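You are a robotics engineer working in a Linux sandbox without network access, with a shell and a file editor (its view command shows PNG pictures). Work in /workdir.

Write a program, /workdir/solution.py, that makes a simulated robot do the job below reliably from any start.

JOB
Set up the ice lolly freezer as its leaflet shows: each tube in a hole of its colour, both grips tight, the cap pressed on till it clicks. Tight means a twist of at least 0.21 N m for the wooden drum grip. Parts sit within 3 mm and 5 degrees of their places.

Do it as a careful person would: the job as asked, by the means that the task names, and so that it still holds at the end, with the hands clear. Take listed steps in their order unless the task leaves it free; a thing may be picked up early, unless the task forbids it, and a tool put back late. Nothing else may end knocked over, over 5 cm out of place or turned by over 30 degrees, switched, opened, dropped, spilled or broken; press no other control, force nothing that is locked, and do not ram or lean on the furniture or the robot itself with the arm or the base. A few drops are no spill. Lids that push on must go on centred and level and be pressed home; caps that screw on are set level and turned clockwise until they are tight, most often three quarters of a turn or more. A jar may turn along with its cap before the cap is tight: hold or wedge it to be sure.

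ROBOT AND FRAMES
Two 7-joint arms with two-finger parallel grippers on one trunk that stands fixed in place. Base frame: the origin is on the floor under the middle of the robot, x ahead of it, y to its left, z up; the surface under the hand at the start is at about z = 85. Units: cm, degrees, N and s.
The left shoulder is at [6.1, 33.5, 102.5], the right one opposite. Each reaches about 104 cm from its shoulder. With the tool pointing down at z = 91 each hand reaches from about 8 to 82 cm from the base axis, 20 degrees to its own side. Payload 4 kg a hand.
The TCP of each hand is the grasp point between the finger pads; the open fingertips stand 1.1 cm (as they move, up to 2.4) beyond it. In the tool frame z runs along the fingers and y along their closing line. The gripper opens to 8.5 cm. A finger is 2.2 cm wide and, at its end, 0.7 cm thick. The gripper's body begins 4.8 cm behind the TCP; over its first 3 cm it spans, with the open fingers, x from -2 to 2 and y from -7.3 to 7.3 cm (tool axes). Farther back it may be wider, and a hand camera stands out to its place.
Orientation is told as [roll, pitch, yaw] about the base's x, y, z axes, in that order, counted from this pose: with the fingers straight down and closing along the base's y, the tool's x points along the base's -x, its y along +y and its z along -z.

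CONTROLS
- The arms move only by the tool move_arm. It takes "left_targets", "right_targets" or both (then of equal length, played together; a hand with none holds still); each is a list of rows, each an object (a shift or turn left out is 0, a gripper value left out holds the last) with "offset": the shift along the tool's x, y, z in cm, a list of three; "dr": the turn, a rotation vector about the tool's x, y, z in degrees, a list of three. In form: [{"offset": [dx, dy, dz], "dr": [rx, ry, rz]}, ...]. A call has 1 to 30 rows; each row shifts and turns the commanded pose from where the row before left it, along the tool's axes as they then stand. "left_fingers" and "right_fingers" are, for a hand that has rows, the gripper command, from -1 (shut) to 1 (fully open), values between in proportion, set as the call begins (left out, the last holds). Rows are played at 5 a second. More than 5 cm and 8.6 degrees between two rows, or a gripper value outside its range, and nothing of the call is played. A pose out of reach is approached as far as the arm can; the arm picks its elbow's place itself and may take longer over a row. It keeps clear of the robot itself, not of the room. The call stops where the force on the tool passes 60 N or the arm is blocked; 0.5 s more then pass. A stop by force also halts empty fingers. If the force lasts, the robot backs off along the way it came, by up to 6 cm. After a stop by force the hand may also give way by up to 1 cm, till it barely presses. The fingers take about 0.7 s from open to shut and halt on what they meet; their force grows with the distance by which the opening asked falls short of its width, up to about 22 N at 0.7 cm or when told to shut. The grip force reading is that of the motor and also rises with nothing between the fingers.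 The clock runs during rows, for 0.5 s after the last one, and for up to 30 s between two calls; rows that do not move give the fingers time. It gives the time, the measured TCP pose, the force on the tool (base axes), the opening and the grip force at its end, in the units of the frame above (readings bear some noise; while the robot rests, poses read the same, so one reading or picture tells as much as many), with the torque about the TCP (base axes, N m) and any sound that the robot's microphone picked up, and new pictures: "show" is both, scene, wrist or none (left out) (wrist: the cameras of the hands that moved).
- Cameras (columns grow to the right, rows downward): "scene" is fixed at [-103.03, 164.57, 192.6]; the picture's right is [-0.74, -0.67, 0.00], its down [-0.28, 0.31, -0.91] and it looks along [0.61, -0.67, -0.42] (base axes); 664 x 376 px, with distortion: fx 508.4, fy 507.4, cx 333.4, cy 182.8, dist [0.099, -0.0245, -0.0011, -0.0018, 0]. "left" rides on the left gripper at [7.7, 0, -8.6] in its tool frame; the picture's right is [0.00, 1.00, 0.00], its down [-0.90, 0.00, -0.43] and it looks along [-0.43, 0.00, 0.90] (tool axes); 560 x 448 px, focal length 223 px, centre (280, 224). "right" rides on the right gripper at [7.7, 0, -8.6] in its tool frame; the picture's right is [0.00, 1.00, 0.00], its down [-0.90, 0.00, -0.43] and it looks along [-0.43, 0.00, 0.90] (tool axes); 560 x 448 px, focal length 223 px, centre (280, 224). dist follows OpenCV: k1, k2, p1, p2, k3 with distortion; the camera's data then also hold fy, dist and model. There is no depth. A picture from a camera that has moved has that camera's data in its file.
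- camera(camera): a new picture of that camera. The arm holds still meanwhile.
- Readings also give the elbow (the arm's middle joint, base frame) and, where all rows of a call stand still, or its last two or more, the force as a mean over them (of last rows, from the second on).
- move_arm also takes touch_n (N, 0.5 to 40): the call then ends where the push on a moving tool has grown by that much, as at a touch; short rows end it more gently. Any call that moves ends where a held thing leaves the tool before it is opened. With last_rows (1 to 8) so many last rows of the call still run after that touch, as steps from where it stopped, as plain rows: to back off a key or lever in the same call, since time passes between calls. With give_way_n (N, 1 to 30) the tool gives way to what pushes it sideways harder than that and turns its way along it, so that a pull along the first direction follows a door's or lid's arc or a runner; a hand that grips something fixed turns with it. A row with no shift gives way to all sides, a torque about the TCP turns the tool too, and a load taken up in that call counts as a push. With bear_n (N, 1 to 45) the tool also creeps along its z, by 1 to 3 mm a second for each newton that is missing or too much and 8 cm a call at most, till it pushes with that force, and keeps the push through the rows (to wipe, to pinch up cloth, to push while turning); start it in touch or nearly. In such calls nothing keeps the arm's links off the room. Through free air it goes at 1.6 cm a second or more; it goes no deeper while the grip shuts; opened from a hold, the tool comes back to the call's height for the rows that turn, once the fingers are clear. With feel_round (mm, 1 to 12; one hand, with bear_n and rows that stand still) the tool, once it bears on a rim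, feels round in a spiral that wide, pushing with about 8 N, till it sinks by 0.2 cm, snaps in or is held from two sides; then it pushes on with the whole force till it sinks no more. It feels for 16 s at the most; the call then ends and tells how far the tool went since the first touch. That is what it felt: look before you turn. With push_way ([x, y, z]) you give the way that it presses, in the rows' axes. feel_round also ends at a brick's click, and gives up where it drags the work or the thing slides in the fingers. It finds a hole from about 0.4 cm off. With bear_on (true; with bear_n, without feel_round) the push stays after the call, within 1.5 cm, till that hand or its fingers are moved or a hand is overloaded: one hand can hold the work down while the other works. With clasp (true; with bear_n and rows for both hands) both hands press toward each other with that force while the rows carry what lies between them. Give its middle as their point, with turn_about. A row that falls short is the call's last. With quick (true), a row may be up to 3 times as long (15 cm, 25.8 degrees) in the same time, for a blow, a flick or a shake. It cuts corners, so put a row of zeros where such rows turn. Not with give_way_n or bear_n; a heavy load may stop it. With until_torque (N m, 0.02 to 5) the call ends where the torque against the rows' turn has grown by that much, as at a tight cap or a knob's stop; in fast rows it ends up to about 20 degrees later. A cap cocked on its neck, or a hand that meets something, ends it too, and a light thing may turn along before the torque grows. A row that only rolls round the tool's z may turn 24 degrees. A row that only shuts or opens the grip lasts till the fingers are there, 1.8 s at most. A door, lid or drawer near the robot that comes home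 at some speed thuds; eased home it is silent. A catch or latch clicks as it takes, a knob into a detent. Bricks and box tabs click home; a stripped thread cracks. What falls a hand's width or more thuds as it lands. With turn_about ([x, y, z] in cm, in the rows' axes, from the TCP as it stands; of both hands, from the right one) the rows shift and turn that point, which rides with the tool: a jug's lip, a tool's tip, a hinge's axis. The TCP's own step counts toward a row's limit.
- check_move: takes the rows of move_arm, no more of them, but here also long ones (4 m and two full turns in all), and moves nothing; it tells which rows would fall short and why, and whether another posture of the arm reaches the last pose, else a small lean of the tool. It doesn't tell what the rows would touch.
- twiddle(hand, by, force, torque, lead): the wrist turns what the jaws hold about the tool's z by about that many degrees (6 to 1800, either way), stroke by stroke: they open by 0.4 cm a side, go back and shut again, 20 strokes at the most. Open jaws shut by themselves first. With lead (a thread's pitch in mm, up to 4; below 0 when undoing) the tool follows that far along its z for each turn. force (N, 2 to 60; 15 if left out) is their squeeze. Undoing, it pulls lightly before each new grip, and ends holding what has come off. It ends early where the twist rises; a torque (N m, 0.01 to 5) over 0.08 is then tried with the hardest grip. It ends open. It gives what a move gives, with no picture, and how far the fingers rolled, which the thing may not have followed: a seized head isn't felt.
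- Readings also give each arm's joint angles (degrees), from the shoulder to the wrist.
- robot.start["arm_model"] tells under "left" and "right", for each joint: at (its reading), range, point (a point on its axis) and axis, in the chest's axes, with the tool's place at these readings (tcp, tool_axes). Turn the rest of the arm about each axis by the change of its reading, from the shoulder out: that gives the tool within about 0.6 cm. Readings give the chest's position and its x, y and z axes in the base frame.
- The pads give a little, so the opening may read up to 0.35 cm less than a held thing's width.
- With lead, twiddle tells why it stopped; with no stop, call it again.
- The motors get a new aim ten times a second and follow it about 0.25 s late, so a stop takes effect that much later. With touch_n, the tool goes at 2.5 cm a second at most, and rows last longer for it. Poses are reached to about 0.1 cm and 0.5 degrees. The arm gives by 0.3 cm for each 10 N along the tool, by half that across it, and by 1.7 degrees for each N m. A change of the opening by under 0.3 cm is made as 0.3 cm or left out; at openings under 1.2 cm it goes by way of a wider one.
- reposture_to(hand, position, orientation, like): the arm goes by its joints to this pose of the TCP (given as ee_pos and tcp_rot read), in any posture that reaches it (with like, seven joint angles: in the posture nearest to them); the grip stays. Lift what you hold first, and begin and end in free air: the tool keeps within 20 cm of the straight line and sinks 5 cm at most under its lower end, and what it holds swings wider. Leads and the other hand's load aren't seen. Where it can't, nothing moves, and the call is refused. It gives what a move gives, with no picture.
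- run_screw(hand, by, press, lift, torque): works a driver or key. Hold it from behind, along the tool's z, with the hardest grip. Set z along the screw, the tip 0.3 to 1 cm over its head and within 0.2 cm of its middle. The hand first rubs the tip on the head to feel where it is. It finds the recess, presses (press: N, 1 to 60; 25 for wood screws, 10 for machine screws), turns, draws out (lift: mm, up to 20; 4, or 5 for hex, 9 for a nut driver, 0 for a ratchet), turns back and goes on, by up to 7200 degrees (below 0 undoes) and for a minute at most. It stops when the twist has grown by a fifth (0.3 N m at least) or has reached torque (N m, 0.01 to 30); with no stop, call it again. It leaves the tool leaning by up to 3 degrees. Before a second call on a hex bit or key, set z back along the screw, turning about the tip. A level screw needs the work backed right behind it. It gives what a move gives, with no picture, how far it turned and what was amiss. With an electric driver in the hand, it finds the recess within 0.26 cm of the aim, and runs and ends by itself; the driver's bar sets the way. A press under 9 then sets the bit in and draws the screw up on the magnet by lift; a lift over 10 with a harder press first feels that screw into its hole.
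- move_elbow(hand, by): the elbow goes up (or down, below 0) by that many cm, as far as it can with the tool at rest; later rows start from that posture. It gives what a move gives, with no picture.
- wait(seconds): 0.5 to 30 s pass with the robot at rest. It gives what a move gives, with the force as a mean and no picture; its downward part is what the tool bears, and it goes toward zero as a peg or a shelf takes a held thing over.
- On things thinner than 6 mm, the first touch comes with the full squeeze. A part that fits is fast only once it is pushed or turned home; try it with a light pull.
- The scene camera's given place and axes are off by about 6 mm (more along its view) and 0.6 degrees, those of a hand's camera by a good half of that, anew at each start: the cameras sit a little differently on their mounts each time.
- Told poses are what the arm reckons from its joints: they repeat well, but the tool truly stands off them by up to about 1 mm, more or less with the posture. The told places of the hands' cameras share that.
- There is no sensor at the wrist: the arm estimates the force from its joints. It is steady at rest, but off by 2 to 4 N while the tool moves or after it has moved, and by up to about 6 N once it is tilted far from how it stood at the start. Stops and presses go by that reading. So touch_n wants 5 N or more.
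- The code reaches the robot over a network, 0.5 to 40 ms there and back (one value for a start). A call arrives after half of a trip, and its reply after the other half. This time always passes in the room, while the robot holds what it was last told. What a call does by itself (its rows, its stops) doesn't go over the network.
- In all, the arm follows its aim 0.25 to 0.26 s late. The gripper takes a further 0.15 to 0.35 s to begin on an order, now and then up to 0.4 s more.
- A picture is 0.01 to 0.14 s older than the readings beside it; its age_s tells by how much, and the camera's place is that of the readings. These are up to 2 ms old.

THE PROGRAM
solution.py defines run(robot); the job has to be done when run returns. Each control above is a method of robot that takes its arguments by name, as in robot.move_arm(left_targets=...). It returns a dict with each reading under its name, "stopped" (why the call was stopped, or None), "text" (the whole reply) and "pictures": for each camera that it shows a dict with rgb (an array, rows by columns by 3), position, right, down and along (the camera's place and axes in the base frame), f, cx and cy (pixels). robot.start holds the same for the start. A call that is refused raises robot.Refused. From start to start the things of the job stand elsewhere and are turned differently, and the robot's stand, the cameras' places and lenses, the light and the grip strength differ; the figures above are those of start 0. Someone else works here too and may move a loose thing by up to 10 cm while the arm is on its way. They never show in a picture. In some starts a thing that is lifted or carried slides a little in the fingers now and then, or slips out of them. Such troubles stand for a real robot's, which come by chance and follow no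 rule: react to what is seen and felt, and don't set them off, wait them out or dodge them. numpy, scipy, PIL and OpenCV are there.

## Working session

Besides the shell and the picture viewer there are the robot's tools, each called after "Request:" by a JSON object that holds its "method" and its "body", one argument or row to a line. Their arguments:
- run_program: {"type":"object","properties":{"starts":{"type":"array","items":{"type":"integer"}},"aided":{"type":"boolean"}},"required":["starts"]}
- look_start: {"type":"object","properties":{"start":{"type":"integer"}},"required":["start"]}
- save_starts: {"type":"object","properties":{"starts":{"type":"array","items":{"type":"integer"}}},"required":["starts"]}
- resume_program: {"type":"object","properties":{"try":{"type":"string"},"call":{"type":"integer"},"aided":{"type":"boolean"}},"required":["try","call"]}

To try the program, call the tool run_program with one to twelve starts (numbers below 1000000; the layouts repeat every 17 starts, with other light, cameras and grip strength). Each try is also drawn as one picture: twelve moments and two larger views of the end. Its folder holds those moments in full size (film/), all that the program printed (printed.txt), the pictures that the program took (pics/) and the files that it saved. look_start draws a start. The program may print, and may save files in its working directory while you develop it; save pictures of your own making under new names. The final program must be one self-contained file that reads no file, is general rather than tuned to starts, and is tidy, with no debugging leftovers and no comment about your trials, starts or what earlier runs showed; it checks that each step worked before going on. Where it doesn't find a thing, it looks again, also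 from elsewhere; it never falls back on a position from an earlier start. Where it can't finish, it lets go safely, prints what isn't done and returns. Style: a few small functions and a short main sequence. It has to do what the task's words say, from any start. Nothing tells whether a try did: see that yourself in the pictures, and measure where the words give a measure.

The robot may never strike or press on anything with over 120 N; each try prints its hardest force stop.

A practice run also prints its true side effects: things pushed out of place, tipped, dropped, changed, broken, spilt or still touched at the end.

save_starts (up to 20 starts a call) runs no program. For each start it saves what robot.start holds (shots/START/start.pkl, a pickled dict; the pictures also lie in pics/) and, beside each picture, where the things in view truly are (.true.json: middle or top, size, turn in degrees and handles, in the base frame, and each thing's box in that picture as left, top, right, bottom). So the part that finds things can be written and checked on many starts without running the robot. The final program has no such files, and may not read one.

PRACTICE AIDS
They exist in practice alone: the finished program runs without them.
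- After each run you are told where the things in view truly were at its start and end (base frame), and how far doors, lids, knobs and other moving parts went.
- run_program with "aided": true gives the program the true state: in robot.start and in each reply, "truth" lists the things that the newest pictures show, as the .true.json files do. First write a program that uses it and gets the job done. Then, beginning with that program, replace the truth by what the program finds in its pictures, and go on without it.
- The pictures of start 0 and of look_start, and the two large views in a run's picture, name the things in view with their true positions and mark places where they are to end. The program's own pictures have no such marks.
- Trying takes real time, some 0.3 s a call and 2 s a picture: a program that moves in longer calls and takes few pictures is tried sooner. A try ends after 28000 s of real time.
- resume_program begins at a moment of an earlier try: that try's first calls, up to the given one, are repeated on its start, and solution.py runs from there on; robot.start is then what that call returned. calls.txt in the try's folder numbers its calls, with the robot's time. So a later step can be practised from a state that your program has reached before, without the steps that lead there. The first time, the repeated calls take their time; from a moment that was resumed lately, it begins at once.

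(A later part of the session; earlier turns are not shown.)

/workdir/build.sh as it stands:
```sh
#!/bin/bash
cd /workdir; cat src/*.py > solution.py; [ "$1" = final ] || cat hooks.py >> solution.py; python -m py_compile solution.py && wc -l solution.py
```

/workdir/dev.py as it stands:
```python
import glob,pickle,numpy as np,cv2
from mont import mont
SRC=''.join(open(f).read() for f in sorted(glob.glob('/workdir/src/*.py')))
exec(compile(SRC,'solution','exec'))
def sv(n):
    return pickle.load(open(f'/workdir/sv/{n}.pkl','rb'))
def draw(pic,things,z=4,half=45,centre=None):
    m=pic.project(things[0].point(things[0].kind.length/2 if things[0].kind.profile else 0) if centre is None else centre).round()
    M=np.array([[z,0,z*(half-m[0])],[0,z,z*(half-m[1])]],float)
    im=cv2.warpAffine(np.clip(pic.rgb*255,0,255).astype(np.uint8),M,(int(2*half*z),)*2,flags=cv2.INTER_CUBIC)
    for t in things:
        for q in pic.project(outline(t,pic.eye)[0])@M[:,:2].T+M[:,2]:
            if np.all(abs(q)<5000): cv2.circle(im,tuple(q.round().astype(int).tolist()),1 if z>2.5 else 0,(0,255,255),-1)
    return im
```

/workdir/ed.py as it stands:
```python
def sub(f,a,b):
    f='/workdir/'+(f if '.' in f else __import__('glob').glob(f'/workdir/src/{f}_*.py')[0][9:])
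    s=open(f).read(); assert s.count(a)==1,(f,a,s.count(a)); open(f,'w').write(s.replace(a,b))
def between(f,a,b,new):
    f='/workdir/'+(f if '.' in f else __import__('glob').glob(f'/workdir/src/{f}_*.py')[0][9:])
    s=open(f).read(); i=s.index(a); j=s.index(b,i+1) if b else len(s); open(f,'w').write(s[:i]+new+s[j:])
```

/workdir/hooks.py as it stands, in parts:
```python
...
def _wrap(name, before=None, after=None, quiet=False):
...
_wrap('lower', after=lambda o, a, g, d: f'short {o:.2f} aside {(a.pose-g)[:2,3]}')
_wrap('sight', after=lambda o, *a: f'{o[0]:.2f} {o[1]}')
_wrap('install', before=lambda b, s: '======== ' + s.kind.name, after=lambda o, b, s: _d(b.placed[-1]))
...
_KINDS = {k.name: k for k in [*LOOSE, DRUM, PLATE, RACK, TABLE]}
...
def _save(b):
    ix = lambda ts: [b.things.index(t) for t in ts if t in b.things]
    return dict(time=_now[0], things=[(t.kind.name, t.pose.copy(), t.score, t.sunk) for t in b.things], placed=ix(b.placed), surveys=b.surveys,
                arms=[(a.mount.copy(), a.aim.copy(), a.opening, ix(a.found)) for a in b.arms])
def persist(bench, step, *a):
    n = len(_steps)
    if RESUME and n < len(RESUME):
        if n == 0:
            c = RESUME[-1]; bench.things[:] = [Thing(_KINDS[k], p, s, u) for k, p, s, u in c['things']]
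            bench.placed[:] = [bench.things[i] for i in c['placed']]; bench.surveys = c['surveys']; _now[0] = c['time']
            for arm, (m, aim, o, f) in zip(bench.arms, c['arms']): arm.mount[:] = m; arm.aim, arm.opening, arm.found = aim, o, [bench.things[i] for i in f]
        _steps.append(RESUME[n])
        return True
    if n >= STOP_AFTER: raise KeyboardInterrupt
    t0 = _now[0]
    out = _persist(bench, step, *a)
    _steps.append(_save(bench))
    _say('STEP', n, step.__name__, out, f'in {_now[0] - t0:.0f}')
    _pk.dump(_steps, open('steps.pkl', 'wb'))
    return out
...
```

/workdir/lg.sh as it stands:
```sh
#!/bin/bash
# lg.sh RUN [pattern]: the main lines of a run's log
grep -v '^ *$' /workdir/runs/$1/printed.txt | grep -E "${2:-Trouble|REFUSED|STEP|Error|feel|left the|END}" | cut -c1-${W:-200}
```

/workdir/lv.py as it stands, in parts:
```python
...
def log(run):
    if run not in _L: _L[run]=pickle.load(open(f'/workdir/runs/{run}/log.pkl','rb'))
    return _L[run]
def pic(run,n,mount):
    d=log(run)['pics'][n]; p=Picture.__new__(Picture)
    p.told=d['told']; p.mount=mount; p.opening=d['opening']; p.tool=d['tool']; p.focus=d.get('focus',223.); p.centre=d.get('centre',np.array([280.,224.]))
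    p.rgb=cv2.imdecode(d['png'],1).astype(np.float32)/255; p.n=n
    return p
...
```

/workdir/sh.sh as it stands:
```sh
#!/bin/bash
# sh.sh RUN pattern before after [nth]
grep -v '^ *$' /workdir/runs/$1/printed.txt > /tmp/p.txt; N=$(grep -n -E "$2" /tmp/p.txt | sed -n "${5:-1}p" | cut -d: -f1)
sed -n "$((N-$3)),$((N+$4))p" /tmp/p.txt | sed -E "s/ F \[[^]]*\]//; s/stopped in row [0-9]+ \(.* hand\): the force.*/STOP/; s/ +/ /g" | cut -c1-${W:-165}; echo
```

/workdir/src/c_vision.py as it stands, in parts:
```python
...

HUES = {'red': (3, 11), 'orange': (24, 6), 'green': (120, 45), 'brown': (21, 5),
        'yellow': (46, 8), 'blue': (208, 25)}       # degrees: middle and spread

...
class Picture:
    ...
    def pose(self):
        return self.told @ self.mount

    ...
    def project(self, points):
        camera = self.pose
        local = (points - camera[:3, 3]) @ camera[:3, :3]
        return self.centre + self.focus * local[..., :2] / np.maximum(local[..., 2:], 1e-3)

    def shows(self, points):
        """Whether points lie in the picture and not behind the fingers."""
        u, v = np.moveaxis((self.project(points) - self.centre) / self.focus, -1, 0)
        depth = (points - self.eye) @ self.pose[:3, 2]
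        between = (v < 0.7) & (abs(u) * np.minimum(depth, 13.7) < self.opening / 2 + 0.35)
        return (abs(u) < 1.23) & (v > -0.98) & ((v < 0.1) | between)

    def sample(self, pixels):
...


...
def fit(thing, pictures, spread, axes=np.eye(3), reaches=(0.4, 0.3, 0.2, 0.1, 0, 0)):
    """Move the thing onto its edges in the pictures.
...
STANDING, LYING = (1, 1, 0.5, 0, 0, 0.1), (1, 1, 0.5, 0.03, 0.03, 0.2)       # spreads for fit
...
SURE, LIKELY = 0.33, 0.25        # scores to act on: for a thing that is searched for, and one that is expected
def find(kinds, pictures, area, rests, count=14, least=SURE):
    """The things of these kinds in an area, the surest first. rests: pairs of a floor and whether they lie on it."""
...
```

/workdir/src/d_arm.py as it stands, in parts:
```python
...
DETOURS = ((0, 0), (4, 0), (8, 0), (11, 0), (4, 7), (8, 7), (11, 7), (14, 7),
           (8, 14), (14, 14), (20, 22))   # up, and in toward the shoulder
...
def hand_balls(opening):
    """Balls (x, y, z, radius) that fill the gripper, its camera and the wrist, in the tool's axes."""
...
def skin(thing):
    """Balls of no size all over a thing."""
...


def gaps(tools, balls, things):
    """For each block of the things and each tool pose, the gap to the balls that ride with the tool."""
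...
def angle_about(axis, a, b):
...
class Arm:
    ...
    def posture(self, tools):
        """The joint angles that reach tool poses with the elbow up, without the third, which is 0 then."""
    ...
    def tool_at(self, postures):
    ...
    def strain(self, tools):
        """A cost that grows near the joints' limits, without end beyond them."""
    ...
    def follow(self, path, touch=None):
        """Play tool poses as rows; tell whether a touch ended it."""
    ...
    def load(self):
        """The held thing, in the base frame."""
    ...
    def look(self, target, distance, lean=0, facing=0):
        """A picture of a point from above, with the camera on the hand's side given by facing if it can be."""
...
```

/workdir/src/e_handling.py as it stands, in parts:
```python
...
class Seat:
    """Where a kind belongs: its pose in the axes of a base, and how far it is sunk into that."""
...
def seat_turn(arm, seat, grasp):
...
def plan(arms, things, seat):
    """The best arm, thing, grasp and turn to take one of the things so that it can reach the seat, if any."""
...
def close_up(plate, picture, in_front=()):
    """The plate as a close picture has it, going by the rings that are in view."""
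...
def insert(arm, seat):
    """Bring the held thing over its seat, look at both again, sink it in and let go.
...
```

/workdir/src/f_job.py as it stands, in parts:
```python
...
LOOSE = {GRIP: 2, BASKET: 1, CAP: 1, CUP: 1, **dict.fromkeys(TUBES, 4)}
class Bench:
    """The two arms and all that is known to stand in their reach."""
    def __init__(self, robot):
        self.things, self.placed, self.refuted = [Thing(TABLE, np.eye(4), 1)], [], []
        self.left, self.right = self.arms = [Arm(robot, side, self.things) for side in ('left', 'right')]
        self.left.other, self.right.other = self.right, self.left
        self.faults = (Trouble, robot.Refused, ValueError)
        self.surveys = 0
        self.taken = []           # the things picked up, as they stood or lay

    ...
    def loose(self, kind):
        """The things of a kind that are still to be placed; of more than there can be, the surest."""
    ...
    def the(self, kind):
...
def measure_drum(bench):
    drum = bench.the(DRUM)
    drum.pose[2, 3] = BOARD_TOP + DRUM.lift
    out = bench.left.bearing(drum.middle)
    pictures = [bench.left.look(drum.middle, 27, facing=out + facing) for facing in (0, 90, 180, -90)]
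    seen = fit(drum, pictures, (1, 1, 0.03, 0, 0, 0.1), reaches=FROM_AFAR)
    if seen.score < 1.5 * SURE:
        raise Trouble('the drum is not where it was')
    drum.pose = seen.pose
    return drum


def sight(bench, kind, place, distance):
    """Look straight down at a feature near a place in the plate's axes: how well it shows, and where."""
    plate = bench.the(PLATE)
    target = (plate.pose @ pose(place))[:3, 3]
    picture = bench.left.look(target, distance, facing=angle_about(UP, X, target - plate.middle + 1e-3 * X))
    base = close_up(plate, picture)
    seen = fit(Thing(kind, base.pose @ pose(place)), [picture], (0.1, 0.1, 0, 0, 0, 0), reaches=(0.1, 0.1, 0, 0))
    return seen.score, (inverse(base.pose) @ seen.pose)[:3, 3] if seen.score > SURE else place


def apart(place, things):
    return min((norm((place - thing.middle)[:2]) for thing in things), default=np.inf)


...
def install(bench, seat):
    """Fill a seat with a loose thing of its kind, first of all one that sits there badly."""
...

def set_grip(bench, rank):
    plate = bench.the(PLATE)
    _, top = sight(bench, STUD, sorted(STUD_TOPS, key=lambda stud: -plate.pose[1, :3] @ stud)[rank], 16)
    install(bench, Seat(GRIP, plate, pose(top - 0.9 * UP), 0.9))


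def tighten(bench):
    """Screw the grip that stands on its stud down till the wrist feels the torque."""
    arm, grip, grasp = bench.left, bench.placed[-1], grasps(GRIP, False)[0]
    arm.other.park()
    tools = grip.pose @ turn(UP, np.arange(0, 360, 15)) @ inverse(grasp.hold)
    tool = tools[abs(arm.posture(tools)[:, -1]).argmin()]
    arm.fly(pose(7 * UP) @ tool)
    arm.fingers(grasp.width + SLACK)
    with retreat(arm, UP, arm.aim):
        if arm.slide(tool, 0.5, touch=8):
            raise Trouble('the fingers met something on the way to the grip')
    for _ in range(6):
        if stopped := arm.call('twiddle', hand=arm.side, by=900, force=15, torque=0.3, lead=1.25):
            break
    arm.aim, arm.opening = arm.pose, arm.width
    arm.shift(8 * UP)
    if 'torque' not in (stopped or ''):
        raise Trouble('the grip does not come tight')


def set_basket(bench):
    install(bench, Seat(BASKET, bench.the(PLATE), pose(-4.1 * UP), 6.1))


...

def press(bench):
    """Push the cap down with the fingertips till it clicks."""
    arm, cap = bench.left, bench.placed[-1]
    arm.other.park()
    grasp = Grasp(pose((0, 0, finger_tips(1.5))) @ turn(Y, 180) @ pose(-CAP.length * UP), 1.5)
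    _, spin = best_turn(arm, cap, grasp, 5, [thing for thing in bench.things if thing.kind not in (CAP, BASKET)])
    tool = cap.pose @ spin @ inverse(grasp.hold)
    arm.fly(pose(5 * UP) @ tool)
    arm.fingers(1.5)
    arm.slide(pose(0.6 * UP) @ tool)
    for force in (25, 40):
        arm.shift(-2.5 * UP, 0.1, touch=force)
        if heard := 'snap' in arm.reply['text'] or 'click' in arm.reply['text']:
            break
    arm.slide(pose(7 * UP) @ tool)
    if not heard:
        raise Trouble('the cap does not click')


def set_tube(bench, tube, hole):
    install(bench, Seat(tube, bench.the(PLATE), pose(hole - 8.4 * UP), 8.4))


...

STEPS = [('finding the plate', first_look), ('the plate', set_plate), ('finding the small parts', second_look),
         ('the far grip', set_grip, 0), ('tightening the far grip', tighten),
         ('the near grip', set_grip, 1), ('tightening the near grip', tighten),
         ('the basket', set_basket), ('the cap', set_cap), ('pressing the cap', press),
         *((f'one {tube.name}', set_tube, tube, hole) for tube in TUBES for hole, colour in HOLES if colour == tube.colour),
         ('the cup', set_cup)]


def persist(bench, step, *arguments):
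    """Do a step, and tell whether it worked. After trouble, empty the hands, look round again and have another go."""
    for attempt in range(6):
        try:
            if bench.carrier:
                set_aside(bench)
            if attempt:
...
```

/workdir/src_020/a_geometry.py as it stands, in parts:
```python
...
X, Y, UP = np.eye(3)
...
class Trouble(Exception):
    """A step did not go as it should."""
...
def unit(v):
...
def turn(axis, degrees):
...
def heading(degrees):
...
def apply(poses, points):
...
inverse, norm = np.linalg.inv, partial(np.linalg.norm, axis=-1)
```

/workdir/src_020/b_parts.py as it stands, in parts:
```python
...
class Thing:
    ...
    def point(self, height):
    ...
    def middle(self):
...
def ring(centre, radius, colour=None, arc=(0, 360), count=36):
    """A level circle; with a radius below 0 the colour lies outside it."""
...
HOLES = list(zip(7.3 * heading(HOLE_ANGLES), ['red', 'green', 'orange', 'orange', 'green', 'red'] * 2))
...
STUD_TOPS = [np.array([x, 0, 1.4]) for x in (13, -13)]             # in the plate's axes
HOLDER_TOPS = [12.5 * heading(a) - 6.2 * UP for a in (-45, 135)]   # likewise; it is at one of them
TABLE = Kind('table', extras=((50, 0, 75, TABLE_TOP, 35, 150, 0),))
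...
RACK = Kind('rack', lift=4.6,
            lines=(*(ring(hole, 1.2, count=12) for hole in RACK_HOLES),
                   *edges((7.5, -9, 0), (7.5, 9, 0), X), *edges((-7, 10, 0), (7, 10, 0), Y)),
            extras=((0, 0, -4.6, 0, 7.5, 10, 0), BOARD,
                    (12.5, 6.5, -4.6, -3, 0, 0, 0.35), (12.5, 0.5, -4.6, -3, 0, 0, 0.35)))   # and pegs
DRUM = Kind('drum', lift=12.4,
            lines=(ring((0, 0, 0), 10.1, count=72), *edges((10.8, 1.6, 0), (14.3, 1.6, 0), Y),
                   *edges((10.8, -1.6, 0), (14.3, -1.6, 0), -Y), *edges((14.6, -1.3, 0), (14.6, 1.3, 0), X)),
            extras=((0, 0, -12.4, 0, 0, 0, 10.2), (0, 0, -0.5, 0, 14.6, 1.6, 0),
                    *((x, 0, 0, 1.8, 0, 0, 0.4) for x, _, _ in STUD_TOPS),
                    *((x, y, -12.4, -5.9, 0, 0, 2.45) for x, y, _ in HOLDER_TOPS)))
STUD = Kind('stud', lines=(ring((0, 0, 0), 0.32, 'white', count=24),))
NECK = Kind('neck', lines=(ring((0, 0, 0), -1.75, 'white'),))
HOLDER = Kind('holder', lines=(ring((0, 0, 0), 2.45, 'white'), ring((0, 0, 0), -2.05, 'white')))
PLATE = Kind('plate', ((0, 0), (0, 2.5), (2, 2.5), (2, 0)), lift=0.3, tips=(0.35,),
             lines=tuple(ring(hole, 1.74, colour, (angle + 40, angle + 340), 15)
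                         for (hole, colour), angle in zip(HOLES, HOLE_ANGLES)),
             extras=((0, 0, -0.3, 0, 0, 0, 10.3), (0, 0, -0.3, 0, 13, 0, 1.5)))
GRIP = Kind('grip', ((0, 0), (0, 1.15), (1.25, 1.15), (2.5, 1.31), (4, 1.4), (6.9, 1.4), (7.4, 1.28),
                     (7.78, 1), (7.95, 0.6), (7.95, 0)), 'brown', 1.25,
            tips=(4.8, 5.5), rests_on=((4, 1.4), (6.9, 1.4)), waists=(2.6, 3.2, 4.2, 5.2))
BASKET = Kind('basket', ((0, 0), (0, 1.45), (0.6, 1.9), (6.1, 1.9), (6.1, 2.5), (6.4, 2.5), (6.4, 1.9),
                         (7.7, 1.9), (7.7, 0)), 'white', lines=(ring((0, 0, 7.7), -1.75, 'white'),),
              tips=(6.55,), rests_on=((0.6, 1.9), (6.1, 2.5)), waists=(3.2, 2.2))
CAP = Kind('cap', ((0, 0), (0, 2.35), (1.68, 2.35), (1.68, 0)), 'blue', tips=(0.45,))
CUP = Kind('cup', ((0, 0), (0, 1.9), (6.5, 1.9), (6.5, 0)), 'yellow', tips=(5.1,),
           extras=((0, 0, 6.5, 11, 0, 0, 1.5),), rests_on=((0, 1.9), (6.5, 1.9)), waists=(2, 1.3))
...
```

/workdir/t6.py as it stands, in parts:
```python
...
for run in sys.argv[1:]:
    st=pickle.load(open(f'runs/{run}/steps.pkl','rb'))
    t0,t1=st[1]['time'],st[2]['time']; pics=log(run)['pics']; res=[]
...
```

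View /workdir/runs/021_start64/film.png

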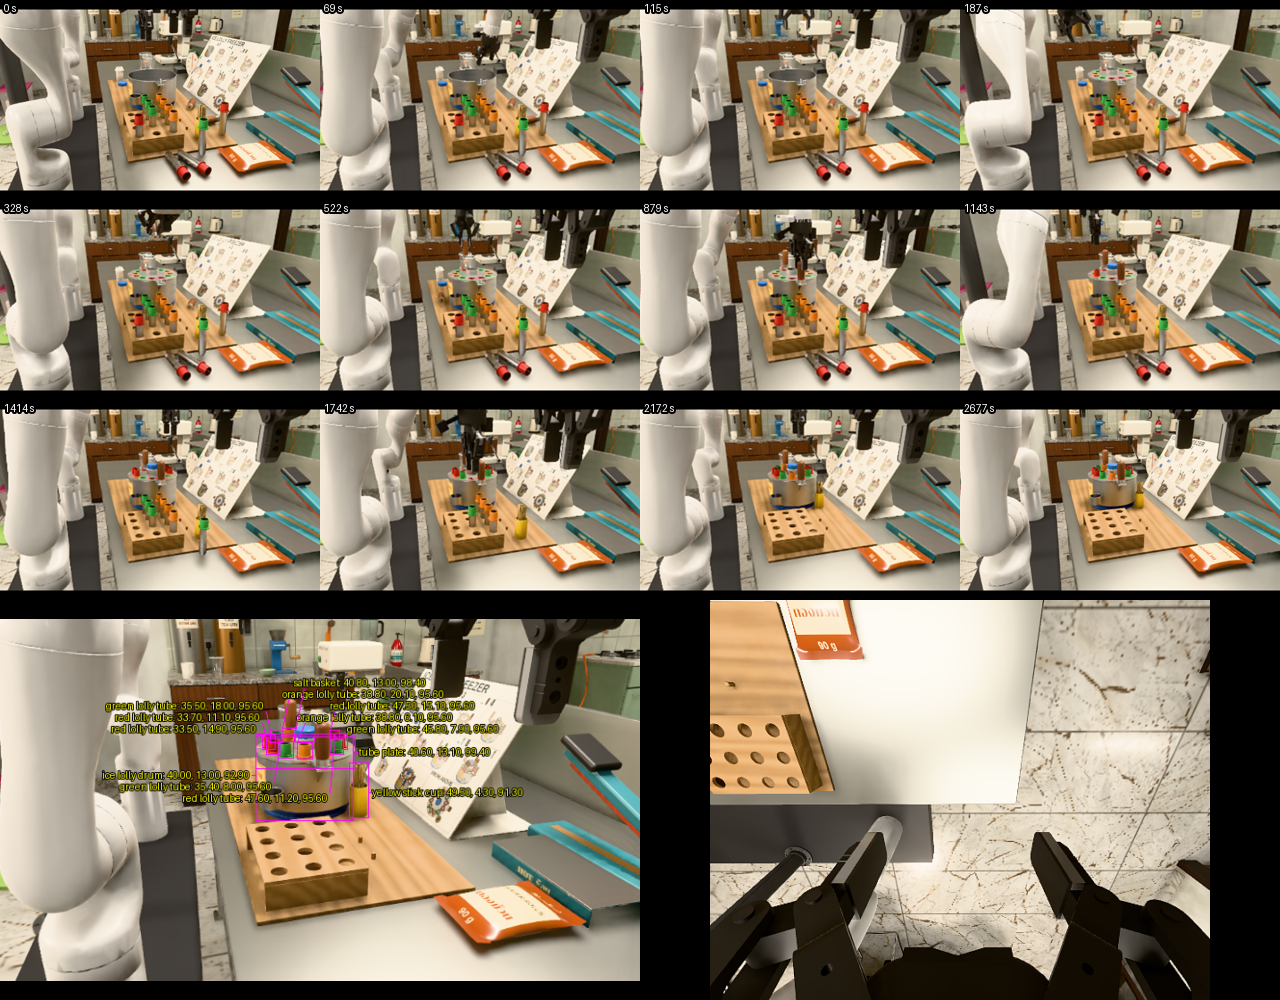

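```bash
cd /workdir && export OMP_NUM_THREADS=1; cat > t20.py <<'E'
"""how well the plate's turn and red/orange are told apart"""
from lv import *
import glob
np.set_printoptions(precision=2,suppress=True,linewidth=200)
K={k.name:k for k in [*LOOSE, DRUM, PLATE, RACK, TABLE]}
def hue(rgb): 
    h=cv2.cvtColor(rgb.clip(0,1).astype(np.float32),cv2.COLOR_RGB2HSV).reshape(-1,3); h=h[h[:,1]>0.3]; return (h[:,0]+180)%360-180
for run in sys.argv[1:]:
    try: st=pickle.load(open(f'runs/{run}/steps.pkl','rb')); st[2]
    except Exception: continue
    t0,t1=st[1]['time'],st[2]['time']; pics=log(run)['pics']; out=[]
    plate=next(Thing(K[k],p.copy()) for k,p,s,u in st[1]['things'] if k=='plate')
    for i,side in enumerate(('left','right')):
        ns=[n for n,p in enumerate(pics) if t0<p['time']<=t1 and p['side']==side][-6:]
        P=[pic(run,n,st[2]['arms'][i][0]) for n in ns]
        if i==0:
            s=[fit(replace(plate,pose=plate.pose@turn(UP,a)),P,STANDING).score for a in (0,90)]
            f=find([PLATE],P,((15,-5),(65,73)),[(plate.pose[2,3]-PLATE.lift,False)],2)[:1]
            out.append(f'{s[0]:.2f}/{s[1]:.2f} '+('ok ' if f and abs(f[0].pose[:3,0]@plate.pose[:3,0])>0.9 else 'BAD'))
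        H={'red':[],'orange':[]}
        for p in P:
            for hole,c in HOLES:
                if c in H:
                    q=apply(plate.pose,hole+1.5*heading(np.arange(0,360,15))); q=q[p.shows(q)]
                    if len(q)>12: H[c]+=list(hue(p.sample(p.project(q[None]))))
        out.append(side[0]+' ring '+' '.join(f'{np.median(v):3.0f}' if v else '  -' for v in H.values()))
        H={'red':[],'orange':[]}
        for k,T,s,u in st[2]['things']:
            t=Thing(K[k],T)
            if t.kind.colour in H and not t.lying and s>0.42:
                for p in P:
                    q=t.point(9.8)+1.2*unit((p.eye-t.point(9.8))*(1,1,0))+np.linspace(-0.6,0.6,5)[:,None]*UP
                    if p.shows(q).all(): H[t.kind.colour]+=list(hue(p.sample(p.project(q[None]))))
        out.append('tube '+' '.join(f'{np.median(v):3.0f}' if v else '  -' for v in H.values()))
    print(run[-2:],*out,flush=True)
E
cd runs; R=$(ls -d 021_* 020_start{46,48,50,58,60} 019_* 018_* 017_*); cd ..; set -- $R; (python t20.py ${@:1:20} > o1 & python t20.py ${@:21} > o2; wait); cat o1 o2; grep -h "sight ->" runs/02[01]_*/printed.txt | sed -E 's/.*-> ([0-9.]+) \[ *(-?[0-9.]+) +(-?[0-9.]+) +(-?[0-9.]+) *\].*/\4 \1/' | sort | awk '{a[$1]=a[$1]" "$2} END{for(k in a) print k":"a[k]}'
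```

```text
34 0.69/0.39 ok  l ring  -0  22 tube   9  32 r ring  -1  19 tube  10  30
37 0.59/0.32 ok  l ring  -0  19 tube   8  30 r ring  -0  19 tube   9  30
39 0.63/0.35 ok  l ring  -2  21 tube   8  30 r ring   0  23 tube   8  30
35 0.69/0.37 ok  l ring  -0  23 tube   8  30 r ring   0  22 tube   8  30
36 0.84/0.45 ok  l ring  -1  21 tube   7  31 r ring   1  23 tube   8  29
38 0.71/0.37 ok  l ring  -1  22 tube   6  29 r ring  -0  23 tube   6  29
40 0.73/0.36 ok  l ring  -1  22 tube   -   - r ring   -   - tube   -   -
41 0.81/0.45 ok  l ring  -1  20 tube   8  30 r ring   1  22 tube   9  30
42 0.80/0.40 ok  l ring  -2  21 tube   -   - r ring   -   - tube   -   -
43 0.78/0.41 ok  l ring   1  23 tube   8  30 r ring   1  23 tube   8  30
44 0.67/0.37 ok  l ring  -0  20 tube   8  30 r ring   1  20 tube   8  30
45 0.57/0.32 ok  l ring  -0  21 tube   9  31 r ring   0  19 tube   9  30
47 0.72/0.38 ok  l ring  -1  20 tube   9   - r ring   1  23 tube  10   -
48 0.71/0.36 ok  l ring  -1  22 tube   8  30 r ring   0  23 tube   7  30
50 0.58/0.29 ok  l ring  -0  22 tube   6  29 r ring   0  22 tube   8  30
53 0.78/0.41 ok  l ring   0  22 tube   4  30 r ring   1  22 tube   8  30
59 0.65/0.47 ok  l ring  -4  16 tube   9   - r ring   0  21 tube  10  31
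60 0.81/0.46 ok  l ring  -1  21 tube   8  29 r ring  -0  21 tube   8  30
46 0.73/0.41 ok  l ring  -1  21 tube   7  30 r ring   1  23 tube   8  30
48 0.79/0.39 ok  l ring  -1  22 tube   8  31 r ring  -0  23 tube   7  30
50 0.59/0.31 ok  l ring  -0  22 tube   6  29 r ring   1  23 tube   8  29
58 0.72/0.38 ok  l ring  -1  21 tube   6  29 r ring   0  29 tube   7  30
60 0.79/0.45 ok  l ring  -1  21 tube   8  30 r ring  -1  21 tube   8  30
49 0.76/0.43 ok  l ring  -1  18 tube   8  30 r ring  -0  22 tube   7  29
57 0.81/0.37 ok  l ring  -0  25 tube   6  30 r ring  -1  23 tube   6  30
59 0.67/0.43 ok  l ring  -4  18 tube   9  31 r ring   1  22 tube  10  31
61 0.81/0.45 ok  l ring  -1  24 tube   9  30 r ring   1  21 tube   8  30
62 0.69/0.54 ok  l ring  -2  18 tube  11  30 r ring  -2  15 tube  10  30
63 0.79/0.48 ok  l ring  -1  22 tube   9  30 r ring   0  18 tube   9  29
64 0.65/0.50 BAD l ring  -4  16 tube  10  30 r ring  -4  19 tube   9  30
65 0.84/0.42 ok  l ring  -1  22 tube   6  30 r ring   0  23 tube   8  30
66 0.81/0.45 ok  l ring   1  19 tube   9  31 r ring  -0  24 tube   8  30
3.6: 0.42 0.44 0.45 0.46 0.46 0.48 0.48 0.49 0.50 0.51 0.52 0.52 0.52 0.52 0.53
1.4: 0.02 0.29 0.37 0.38 0.40 0.40 0.40 0.40 0.40 0.41 0.41 0.41 0.41 0.42 0.42 0.42 0.42 0.42 0.42 0.43 0.43 0.44 0.45 0.45 0.45 0.45 0.46 0.46 0.46 0.47 0.47 0.47 0.48 0.48 0.49 0.50 0.51 0.52 0.52 0.53
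-6.2: 0.03 0.03 0.04 0.04 0.04 0.04 0.04 0.05 0.05 0.06 0.06 0.06 0.06 0.07 0.07 0.08 0.08 0.08 0.09 0.09 0.10 0.10 0.11 0.11 0.11 0.53 0.54 0.54 0.54 0.55 0.55 0.55 0.57 0.57 0.58 0.59 0.59 0.60
```

```bash
cd /workdir && export OMP_NUM_THREADS=1; cat > e22.py <<'E'
from ed import *
sub('c',"""HUES = {'red': (3, 11), 'orange': (24, 6), 'green': (120, 45), 'brown': (21, 5),
        'yellow': (46, 8), 'blue': (208, 25)}       # degrees: middle and spread""",
"""HUES = {'red': (3, 11), 'orange': (24, 6), 'green': (120, 45), 'brown': (21, 5), 'yellow': (46, 8), 'blue': (208, 25),
        'red ring': (-3, 7), 'orange ring': (21, 7), 'green ring': (120, 45)}       # degrees: middle and spread""")
sub('b',"ring(hole, 1.74, colour, (angle","ring(hole, 1.74, colour + ' ring', (angle")
between('f',"def sight","def apart",'''def sight(bench, kind, places, distance):
    """Look straight down at places in the plate's axes till a feature shows at one, and mark just where."""
    plate = bench.the(PLATE)
    for place in places:
        target = (plate.pose @ pose(place))[:3, 3]
        picture = bench.left.look(target, distance, facing=angle_about(UP, X, target - plate.middle + 1e-3 * X))
        base = close_up(plate, picture)
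        seen = fit(Thing(kind, base.pose @ pose(place)), [picture], (0.1, 0.1, 0, 0, 0, 0), reaches=(0.1, 0.1, 0, 0))
        if seen.score > 0.75 * LIKELY:
            bench.mark = (inverse(base.pose) @ seen.pose)[:3, 3]
            return
    raise Trouble(f'the {kind.name} does not show')


''')
sub('f',"    drum.pose = seen.pose\n","    drum.pose = seen.pose @ turn(UP, 180 * (seen.pose[1, 0] < 0))       # its x axis points to the left stud\n")
sub('f',"        self.taken = []  ","        self.mark = None          # the last feature sighted, in the plate's axes\n        self.taken = []  ")
between('f',"def set_grip","def tighten",'''def set_part(bench, kind, depth, top=None):
    """Sink a part by a depth at a point in the plate's axes, or else at the mark."""
    install(bench, Seat(kind, bench.the(PLATE), pose((bench.mark if top is None else top) - depth * UP), depth))


''')
between('f',"def set_basket","def press","")
between('f',"def set_tube","def persist",'''STEPS = [('finding the plate', first_look), ('the plate', set_plate), ('finding the small parts', second_look),
         ('finding the left stud', sight, STUD, STUD_TOPS[:1], 16), ('the left grip', set_part, GRIP, 0.9),
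         ('tightening the left grip', tighten),
         ('finding the right stud', sight, STUD, STUD_TOPS[1:], 16), ('the right grip', set_part, GRIP, 0.9),
         ('tightening the right grip', tighten),
         ('the basket', set_part, BASKET, 6.1, 2 * UP),
         ("finding the basket's neck", sight, NECK, [3.6 * UP], 16), ('the cap', set_part, CAP, 1),
         ('pressing the cap', press),
         *((f'one {tube.name}', set_part, tube, 8.4, hole)
           for tube in TUBES for hole, colour in HOLES if colour == tube.colour),
         ('finding the holder', sight, HOLDER, HOLDER_TOPS, 26), ('the cup', set_part, CUP, 2.25)]


''')
sub('hooks.py',"_wrap('sight', after=lambda o, *a: f'{o[0]:.2f} {o[1]}')","_wrap('sight', after=lambda o, b, *a: f'{b.mark}')")
sub('hooks.py',"surveys=b.surveys,","surveys=b.surveys, mark=b.mark, taken=[(t.kind.name, t.pose.copy()) for t in b.taken],")
sub('hooks.py',"bench.surveys = c['surveys'];","bench.surveys = c['surveys']; bench.mark = c['mark']; bench.taken = [Thing(_KINDS[k], p) for k, p in c['taken']];")
E
python e22.py; ./build.sh; python t20.py 021_start64 021_start62 021_start59 019_start59 020_start50 018_start45 021_start57 020_start58 018_start36;  ./sh.sh 021_start57 "no clear way" 12 22 | grep -v "  fit"
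```

```text
1393 solution.py
64 0.77/0.36 ok  l ring  -4  16 tube  10  30 r ring  -4  19 tube   9  30
62 0.74/0.42 ok  l ring  -2  18 tube  11  30 r ring  -2  15 tube  10  30
59 0.76/0.33 ok  l ring  -4  18 tube   9  31 r ring   1  22 tube  10  31
59 0.75/0.34 ok  l ring  -4  16 tube   9   - r ring   0  21 tube  10  31
50 0.58/0.27 ok  l ring  -0  22 tube   6  29 r ring   1  23 tube   8  29
57 0.79/0.34 ok  l ring  -0  25 tube   6  30 r ring  -1  23 tube   6  30
58 0.74/0.32 ok  l ring  -1  21 tube   6  29 r ring   0  29 tube   7  30
36 0.86/0.37 ok  l ring  -1  21 tube   7  31 r ring   1  23 tube   8  29
[1242] plan -> left red tube [ 28.34 -33.59 90.5 ] ax[0. 0. 1.] s0.67 lean 20.0 foot [-3.37 0. 11.15] spin 105 (0.2s)
[1247] r move_a 18 [ 35.32 -56.01 119.91] w 3.35 q [-28 9 14 69 -2 103 41]
[1248] l move_e 0 [ 34.99 55.89 120. ] w 3.35 q [ -2 10 48 70 -8 104 47]
[1255] l move_a 30 [ 40.8 -23.44 110.95] w 3.35 q [ 63 38 18 43 -16 83 20]
[1257] l move_a 4 [ 28.37 -32.99 109.24] w 3.35 q [ 75 42 17 40 -17 80 16]
[1258] l move_a 1 {'left_fingers': -0.17647058823529416} [ 28.41 -33.08 109.21] w 3.35 q [ 75 42 17 40 -17 80 16]
[1259] fit#80 red tube [ 28.21 -33.49 90.49] ax[0. 0. 1.] s0.77 moved [-0.13 0.1 -0.01] [ 0. 0. -0.6] pics [131]
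[1261] l move_a 5 [ 28.12 -32.79 100.6 ] w 3.35 q [ 76 42 15 57 -17 64 20]
[1261] fit#81 red tube [ 28.2 -33.48 90.47] ax[0. 0. 1.] s0.72 moved [-0.01 0.01 -0.02] [ 0. 0. -0.6] pics [131, 132]
[1264] l move_a 8 {'touch_n': 8} [ 28.14 -32.82 96.54] w 3.35 q [ 77 43 15 62 -18 57 23]
[1265] l move_a 1 {'left_fingers': -1.0} [ 28.14 -32.82 96.62] w 2.3 q [ 77 43 15 62 -18 57 23]
[1267] l move_a 7 [ 28.04 -32.83 109.09] w 2.3 q [ 75 41 16 42 -16 78 18]
Trouble: there is no clear way for the hand
Trouble: there is no clear way for the hand
Trouble: there is no clear way for the hand
Trouble: the red tube is not in its place
[1267] set_aside red tube
[1271] l move_a 10 [ 27.35 -17.87 105.07] w 2.3 q [102 29 42 76 -3 68 -50]
[1272] check_hold #82 red tube lean 20.3 foot [-3.42 0. 11.16] -> lean 20.4 foot [-3.36 -0.03 11.07] s0.58 (0.4s)
[1273] l move_a 3 [ 27.4 -17.84 102.44] w 2.3 q [102 30 42 80 -4 64 -52]
[1276] l move_a 10 {'touch_n': 6} [ 27.38 -17.82 100.98] w 2.3 q [102 31 41 81 -4 62 -52]
[1277] l move_a 6 {'touch_n': 6} [ 27.33 -17.83 97.96] w 2.3 q [102 33 40 85 -5 57 -52]
[1279] l move_a 8 {'touch_n': 6} [ 27.41 -17.85 97.41] w 2.3 q [102 33 40 86 -5 56 -53]
[1279] lower -> short 0.06 aside [0.02 0.01] (0.0s)
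[1281] l move_a 1 {'left_fingers': -0.20000000000000007} [ 27.41 -17.85 97.41] w 3.39 q [102 33 40 86 -5 56 -53]
[1282] l move_a 2 [ 27.4 -17.86 101.28] w 3.39 q [101 31 40 81 -4 62 -52]
[1284] l move_a 2 [ 27.39 -17.84 104.99] w 3.39 q [101 29 40 76 -3 68 -52]
[1286] l move_a 1 {'left_fingers': 1.0} [ 27.38 -17.87 104.93] w 8.5 q [101 29 40 76 -3 68 -52]
[1287] l move_e 0 [ 27.4 -17.88 104.92] w 8.5 q [ 95 28 30 76 4 68 -56]
[1290] l move_a 10 [ 27.38 10.72 115.48] w 8.5 q [ 79 -2 32 88 1 94 -47]
[1291] l move_e 0 [ 27.39 10.72 115.48] w 8.5 q [ 79 -2 32 88 1 94 -47]
[1294] l move_a 8 [ 27.26 34.86 115.32] w 8.5 q [ 71 -27 42 99 17 100 -29]
[1296] l move_e 0 [ 27.25 34.87 115.3 ] w 8.5 q [ 32 -16 25 99 7 96 -7]
[1299] l move_a 8 [ 27.23 58.76 115.44] w 8.5 q [15 3 70 86 -3 93 56]
[1305] l repost 0 [ 27.12 58.86 115.4 ] w 8.5 q [-48 3 4 84 0 93 51]
```

```bash
cd /workdir && export OMP_NUM_THREADS=1; cat > t21.py <<'E'
from lv import *
np.set_printoptions(precision=2,suppress=True,linewidth=200)
r='021_start57'
K={k.name:k for k in [*LOOSE, DRUM, PLATE, RACK, TABLE]}
S=pickle.load(open(f'runs/{r}/steps.pkl','rb')); n=max(i for i,s in enumerate(S) if s['time']<1243); st=S[n]
class R:
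    start=pickle.load(open('shots/0/start.pkl','rb')); Refused=Trouble
b=Bench(R); b.things[:]=[Thing(K[k],p.copy(),s,u) for k,p,s,u in st['things']]; b.placed[:]=[b.things[i] for i in st['placed']]
for a in b.arms: a.pose=a.aim=a.home; a.opening=3.35
hole=[h for h,c in HOLES if c=='red'][n-9]
seat=Seat(TUBES[0],b.the(PLATE),pose(hole-8.4*UP),8.4)
thing=min(b.loose(TUBES[0]),key=lambda t:t.middle[1])
arm,thing,grasp,spin=plan([b.left],[thing],seat)
arm.pose=arm.aim=pose(12.5*UP)@thing.pose@spin@inverse(grasp.hold); b.things.remove(thing); arm.held=Thing(thing.kind,grasp.hold); arm.opening=2.3
q=arm.posture(arm.aim); arm.joints=np.insert(q*(-1,1,1,1,1,1),2,0)
cost,sp=seat_turn(arm,seat,grasp); goal=pose(seat.hover*UP)@seat.pose@sp@inverse(grasp.hold)
print(arm.aim[:3,3],q,goal[:3,3],arm.posture(goal))
self=arm
balls = np.vstack([hand_balls(self.opening)] + ([skin(self.held)] if self.held else []))
ends, obstacles = np.array([self.aim, goal]), self.obstacles(); names=[t.kind.name for t in obstacles for _ in t.kind.blocks]
at_ends = gaps(ends, balls, obstacles)[:, None] - 0.25
inward = unit((self.shoulder - ends[:, :3, 3]) * (1, 1, 0))
for rise,pull in DETOURS:
    first, last = pose(rise * UP + pull * inward) @ ends; out=[]
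    for stops in ([last, goal], [first, goal], [first, last, goal]) if rise else ([goal],):
        if not np.isfinite(self.strain(np.array(stops))).all(): out.append('strain'+str(self.posture(np.array(stops))[np.isinf(self.strain(np.array(stops)))][0].round())); continue
        chain = np.vstack([q, self.posture(np.array(stops))])
        path = self.tool_at(np.linspace(chain[:-1], chain[1:], 40).reshape(-1, 6))
        gap, far = gaps(path, balls, obstacles), norm(path[:, None, :3, 3] - ends[:, :3, 3])
        d=(gap-(at_ends+0.02*far).min(-1).clip(max=0.8)).min(1); out.append(f'{d.min():.1f} {names[d.argmin()]}')
    print(rise,pull,out)
E
python t21.py
```

```text
[ 28.23 -32.95 109.13] [-69.91  42.75  38.37  -3.83  79.25  11.14] [ 40.88  13.76 113.32] [-22.07  24.58  62.38 -10.36 110.29 148.06]
0 0 ['-1.8 grip']
4 0 ['strain[-22.  25.  54. -11. 118. 146.]', '-1.3 grip', 'strain[-22.  25.  54. -11. 118. 146.]']
8 0 ['strain[-22.  27.  43. -12. 127. 144.]', 'strain[-70.  54.   0.  -4. 107.   9.]', 'strain[-70.  54.   0.  -4. 107.   9.]']
11 0 ['strain[-22.  30.  33. -14. 134. 142.]', 'strain[-70.  52.   0.  -4. 108.   9.]', 'strain[-70.  52.   0.  -4. 108.   9.]']
4 7 ['strain[-21.  15.  69. -10. 113. 149.]', '-1.7 red tube', 'strain[-21.  15.  69. -10. 113. 149.]']
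8 7 ['strain[-21.  16.  61. -11. 121. 147.]', '-1.5 grip', 'strain[-21.  16.  61. -11. 121. 147.]']
11 7 ['strain[-21.  17.  53. -12. 127. 146.]', '-2.1 grip', 'strain[-21.  17.  53. -12. 127. 146.]']
14 7 ['strain[-21.  19.  44. -13. 134. 144.]', 'strain[-70.  38.  20.  -4. 102.  10.]', 'strain[-70.  38.  20.  -4. 102.  10.]']
8 14 ['strain[-19.   6.  73. -10. 119. 150.]', '-1.6 cap', 'strain[-19.   6.  73. -10. 119. 150.]']
14 14 ['strain[-19.   8.  59. -12. 130. 147.]', '-1.3 cap', 'strain[-19.   8.  59. -12. 130. 147.]']
20 22 ['strain[-16.   2.  53. -13. 142. 147.]', '-0.2 cap', 'strain[-16.   2.  53. -13. 142. 147.]']
```

```bash
cd /workdir && export OMP_NUM_THREADS=1; cat > e23.py <<'E'
from ed import *
between('d',"DETOURS = ","def finger_tips","""DETOURS = ((4, 0), (8, 0), (11, 0), (4, 7), (8, 7), (11, 7), (14, 7),
           (8, 14), (14, 14), (20, 22))   # up, and in toward the shoulder


""")
between('d',"    def route(","    def follow(",'''    def ways(self, ends):
        """Lists of tool poses that lead from one end to the other: straight, lifted, or with the shoulder leant back."""
        inward = unit((self.shoulder - ends[:, :3, 3]) * (1, 1, 0))
        raised = [pose(rise * UP + pull * inward) @ ends for rise, pull in DETOURS]
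        raised += [self.tool_at(self.posture(ends) - (0, back, 0, 0, 0, 0)) for back in (8, 16, 24)]
        ways = [[]] + [stops for first, last in raised for stops in ([last], [first], [first, last])]
        return [way for way in (np.array(stops + [ends[1]]) for stops in ways) if np.isfinite(self.strain(way)).all()]

    def route(self, goal):
        """Postures to go by, so that hand and load keep clear, the more so the farther they are from the ends."""
        balls = np.vstack([hand_balls(self.opening)] + ([skin(self.held)] if self.held else []))
        ends, obstacles = np.array([self.aim, goal]), self.obstacles() + ([self.other.load] if self.other.held else [])
        at_ends = gaps(ends, balls, obstacles)[:, None] - 0.25
        start = self.posture(self.aim)
        start[-1] += 360 * round((self.sign * self.joints[-1] - start[-1]) / 360)
        least, best = np.inf, None
        for way in self.ways(ends):
            chain = np.vstack([start, self.posture(way)])
            path = self.tool_at(np.linspace(chain[:-1], chain[1:], 40).reshape(-1, 6))
            gap, far = gaps(path, balls, obstacles), norm(path[:, None, :3, 3] - ends[:, :3, 3])
            needed, wanted = ((at_ends + growth * far).min(-1).clip(max=most) for growth, most in ((0.02, 0.8), (0.2, 3)))
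            lack = (wanted - gap).max()
            if lack < least - 0.1 and (gap > needed).all() and path[:, 2, 3].min() > ends[:, 2, 3].min() - 3:
                least, best = lack, chain
            if least < 0.1:
                break
        if best is None:
            raise Trouble('there is no clear way for the hand')
        return best

''')
E
python e23.py; ./build.sh; sed -i '/^self=arm/,$d' t21.py; echo "print(arm.route(goal))" >> t21.py; python t21.py; (timeout 500 python fake.py 0 2 5 6 8 > f1.txt 2>&1 & timeout 500 python fake.py 10 12 13 14 15 > f2.txt 2>&1; wait); cat f1.txt f2.txt | grep -v "is set up" | cut -c1-260
```

```text
1396 solution.py
[ 28.23 -32.95 109.13] [-69.91  42.75  38.37  -3.83  79.25  11.14] [ 40.88  13.76 113.32] [-22.07  24.58  62.38 -10.36 110.29 148.06]
[[-69.91  42.75  38.37  -3.83  79.25  11.14]
 [-69.91  26.75  38.37  -3.83  79.25  11.14]
 [-22.07   8.58  62.38 -10.36 110.29 148.06]
 [-22.07  24.58  62.38 -10.36 110.29 148.06]]
0 l l r:gri~-90/0.5 l:gri0/0.4 l l:cap0/0.6 l l l>1.2 l>1.2 l l l l l l l r:ora~90/0.5 l:ora0/0.1 l cpu 20 calls 369 travel 723
2 l r:gri~90/0.7 l:gri0/0.4 r:gri~-90/0.7 l:gri0/0.4 l r l l l>1.2 l>1.2 l l r:gre~90/0.8 l:gre0/0.1 r:gre~-120/0.9 l:gre~0/0.1 l l l l l cpu 22 calls 395 travel 785
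5 l r:gri~-90/0.5 l:gri0/0.4 r(RACK) r:gri~90/0.8 l:gri-30/1.9 l l l l l>1.2 l>1.2 l l l l l l l l l cpu 29 calls 388 travel 756
6 l r:gri~-90/0.5 l:gri0/0.4 r:gri~90/0.6 l:gri0/0.4 l l:cap0/0.5 l r r>1.6 r>2.1 r r r l l r l l l:cup30/0.0 cpu 22 calls 374 travel 723
8 l r:gri~-75/0.9 l:gri0/0.7 r:gri~-90/0.5 l:gri0/0.4 l l:cap0/0.5 l r r>1.6 l>1.3 l r r l l r r r:ora~-90/0.6 l:ora0/0.1 l cpu 24 calls 383 travel 751
10 l r:gri~-90/1.1 l:gri0/0.4 r:gri~-105/1.0 l:gri0/0.7 l l l l l>1.2 r:red~105/0.6 l:red-10/0.1>1.2 l l l l l l l l l cpu 24 calls 383 travel 750
12 l r:gri~-75/0.5 l:gri0/0.3 r:gri~105/0.5 l:gri-30/1.2 l l:cap0/0.6 l l l>1.2 l>1.2 l l r:gre~90/0.6 l:gre0/0.1 r:gre~-90/0.6 l:gre0/0.1 l l l l l cpu 22 calls 398 travel 787
13 l r:gri~-90/0.9 l:gri0/0.4 r:gri~105/0.8 l:gri0/0.2 l l l r r:red~90/1.1 l:red-10/0.1>1.3 r:red~-75/0.7 l:red-10/0.1>1.3 l r l l l l l l l cpu 26 calls 394 travel 769
14 l r:gri~90/0.6 l:gri0/0.4 r:gri~105/0.7 l:gri0/0.2 l l l l l>1.2 r:red30/0.0 l l l l l l r r:ora~90/0.5 l:ora0/0.1 l cpu 18 calls 369 travel 730
15 l r:gri~90/0.6 l:gri0/0.4 r:gri~-90/3.2 l:gri0/0.3 l l l l l>1.3 l>1.3 l l l l l l l l l cpu 21 calls 376 travel 715
```

```bash
cd /workdir && export OMP_NUM_THREADS=1; cat > e24.py <<'E'
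from ed import *
sub('f',"180 * (seen.pose[1, 0] < 0))       # its x axis points to the left stud","180 * (seen.pose[1, 0] > 0))       # with its x axis to the right")
sub('f',"('finding the left stud', sight, STUD, STUD_TOPS[:1], 16)","('finding the left stud', sight, STUD, STUD_TOPS[1:], 16)")
sub('f',"('finding the right stud', sight, STUD, STUD_TOPS[1:], 16)","('finding the right stud', sight, STUD, STUD_TOPS[:1], 16)")
E
python e24.py; ./build.sh; (timeout 500 python fake.py 6 8 > f1.txt 2>&1 & timeout 500 python fake.py 13 14 > f2.txt 2>&1; wait); cat f1.txt f2.txt | grep -v "is set up" | cut -c1-260; for r in 021_start64; do ./lg.sh $r "Trouble|plan ->|left the tool" | grep -B2 "left the fingers" | cut -c1-150; done; ./lg.sh 021_start57 "move_a|check_hold|fit#" | sed -n '/^\[29[0-9]\]/,/left the tool/p' | cut -c1-150
```

```text
1396 solution.py
6 l r:gri~-90/0.5 l:gri0/0.4 r:gri~90/0.6 l:gri0/0.4 l l:cap0/0.5 r r r r r l l r l l r r r cpu 25 calls 383 travel 728
8 l r:gri~-75/0.9 l:gri0/0.7 r:gri~-90/0.5 l:gri0/0.4 l l:cap0/0.5 l l l l l l r r l l r r:ora~-90/0.6 l:ora0/0.1 r cpu 28 calls 388 travel 748
13 l r:gri~-90/0.9 l:gri0/0.4 r:gri~105/0.8 l:gri0/0.2 l l r l r:red~90/1.1 l:red20/0.0 r:red~-75/0.7 l:red20/0.1 l l l r l l l r r cpu 28 calls 400 travel 783
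14 l r:gri~90/0.6 l:gri0/0.4 r:gri~105/0.7 l:gri0/0.2 l l l l l l:red30/0.0 l l l l l l l r:ora~90/0.5 l:ora0/0.1 l cpu 18 calls 368 travel 720
[978] plan -> right red tube [ 55.17 -20.77  91.3 ] ax[0. 0. 1.] s0.56 lean 0.0 foot [-0.   0.  11.4] spin -60 (0.8s)
[998]     r move_a 7  [ 55.16 -20.85 104.31] F [ 1.2  0.1 -0.9] w 0.0 q [  7  28 -12  70   6  82 130] stopped in row 5 (right hand): the held thing le
Trouble: the red tube has left the fingers
--
[1337] plan -> right green tube [ 44.86 -27.96  90.5 ] ax[0. 0. 1.] s0.57 lean 0.0 foot [-0.   0.  11.4] spin -60 (0.5s)
[1355]     r move_a 7  [ 44.94 -28.08 102.93] F [-1.2 -0.3 -2.3] w 0.0 q [ 20  13  16  96  -4  72 142] stopped in row 4 (right hand): the held thing l
Trouble: the green tube has left the fingers
--
[1448] plan -> right green tube [ 45.13 -27.84  90.5 ] ax[0. 0. 1.] s0.53 lean 0.0 foot [-0.   0.  11.4] spin 60 (0.5s)
[1487]     r move_a 7  [ 45.09 -27.82 104.76] F [-0.3  1.3 -2.8] w 0.0 q [  36   13   36   93   -8   76 -104] stopped in row 5 (right hand): the held 
Trouble: the green tube has left the fingers
[291]     l move_a 18  [ 42.73  34.81 101.18] F [-0.2 -1.2  0.5] w 8.5 q [  3  10   7 102  -2  68   3]
[293]     l move_a 1 {'left_fingers': 0.43529411764705883} [ 42.7   34.79 101.14] F [ 0.2 -1.5 -0.3] w 6.12 q [  3  10   7 102  -1  68   2]
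[293]   fit#15 plate [42.7  34.69 87.17] ax[0. 0. 1.] s0.79 moved [-0.02 -0.08  0.02] [ 0.  0. -0.] pics [40]
[295]     l move_a 5  [42.66 34.72 92.62] F [0.7 0.1 0.1] w 6.12 q [  3  16   7 111  -2  52   3]
[296]   fit#16 plate [42.69 34.66 87.17] ax[0. 0. 1.] s0.75 moved [-0.01 -0.02  0.01] [ 0.  0. -0.] pics [40, 41]
[298]     l move_a 8 {'touch_n': 8} [42.66 34.56 88.63] F [ 0.1 -0.5  0.4] w 6.12 q [  2  20   6 115  -3  45   4]
[300]     l move_a 1 {'left_fingers': -1.0} [42.65 34.64 88.68] F [-0.1 -0.5  1.6] w 4.99 q [  2  20   6 115  -3  45   4]
[301]     l move_a 7  [ 42.57  34.61 101.08] F [-1.2 -0.5 -9.1] w 5.03 q [  4  10   7 102   0  68   1]
[303]     l move_a 2  [ 42.58  34.66 105.26] F [-0.1 -0.9 -2.2] w 5.07 q [ 3  8  7 96 -1 75  2]
[304]     l move_a 8  [ 43.75  19.92 105.71] F [1.1 0.2 0. ] w 0.0 q [ 18  13  -1  90   0  77 -20] stopped in row 5 (left hand): the held thing left t
```

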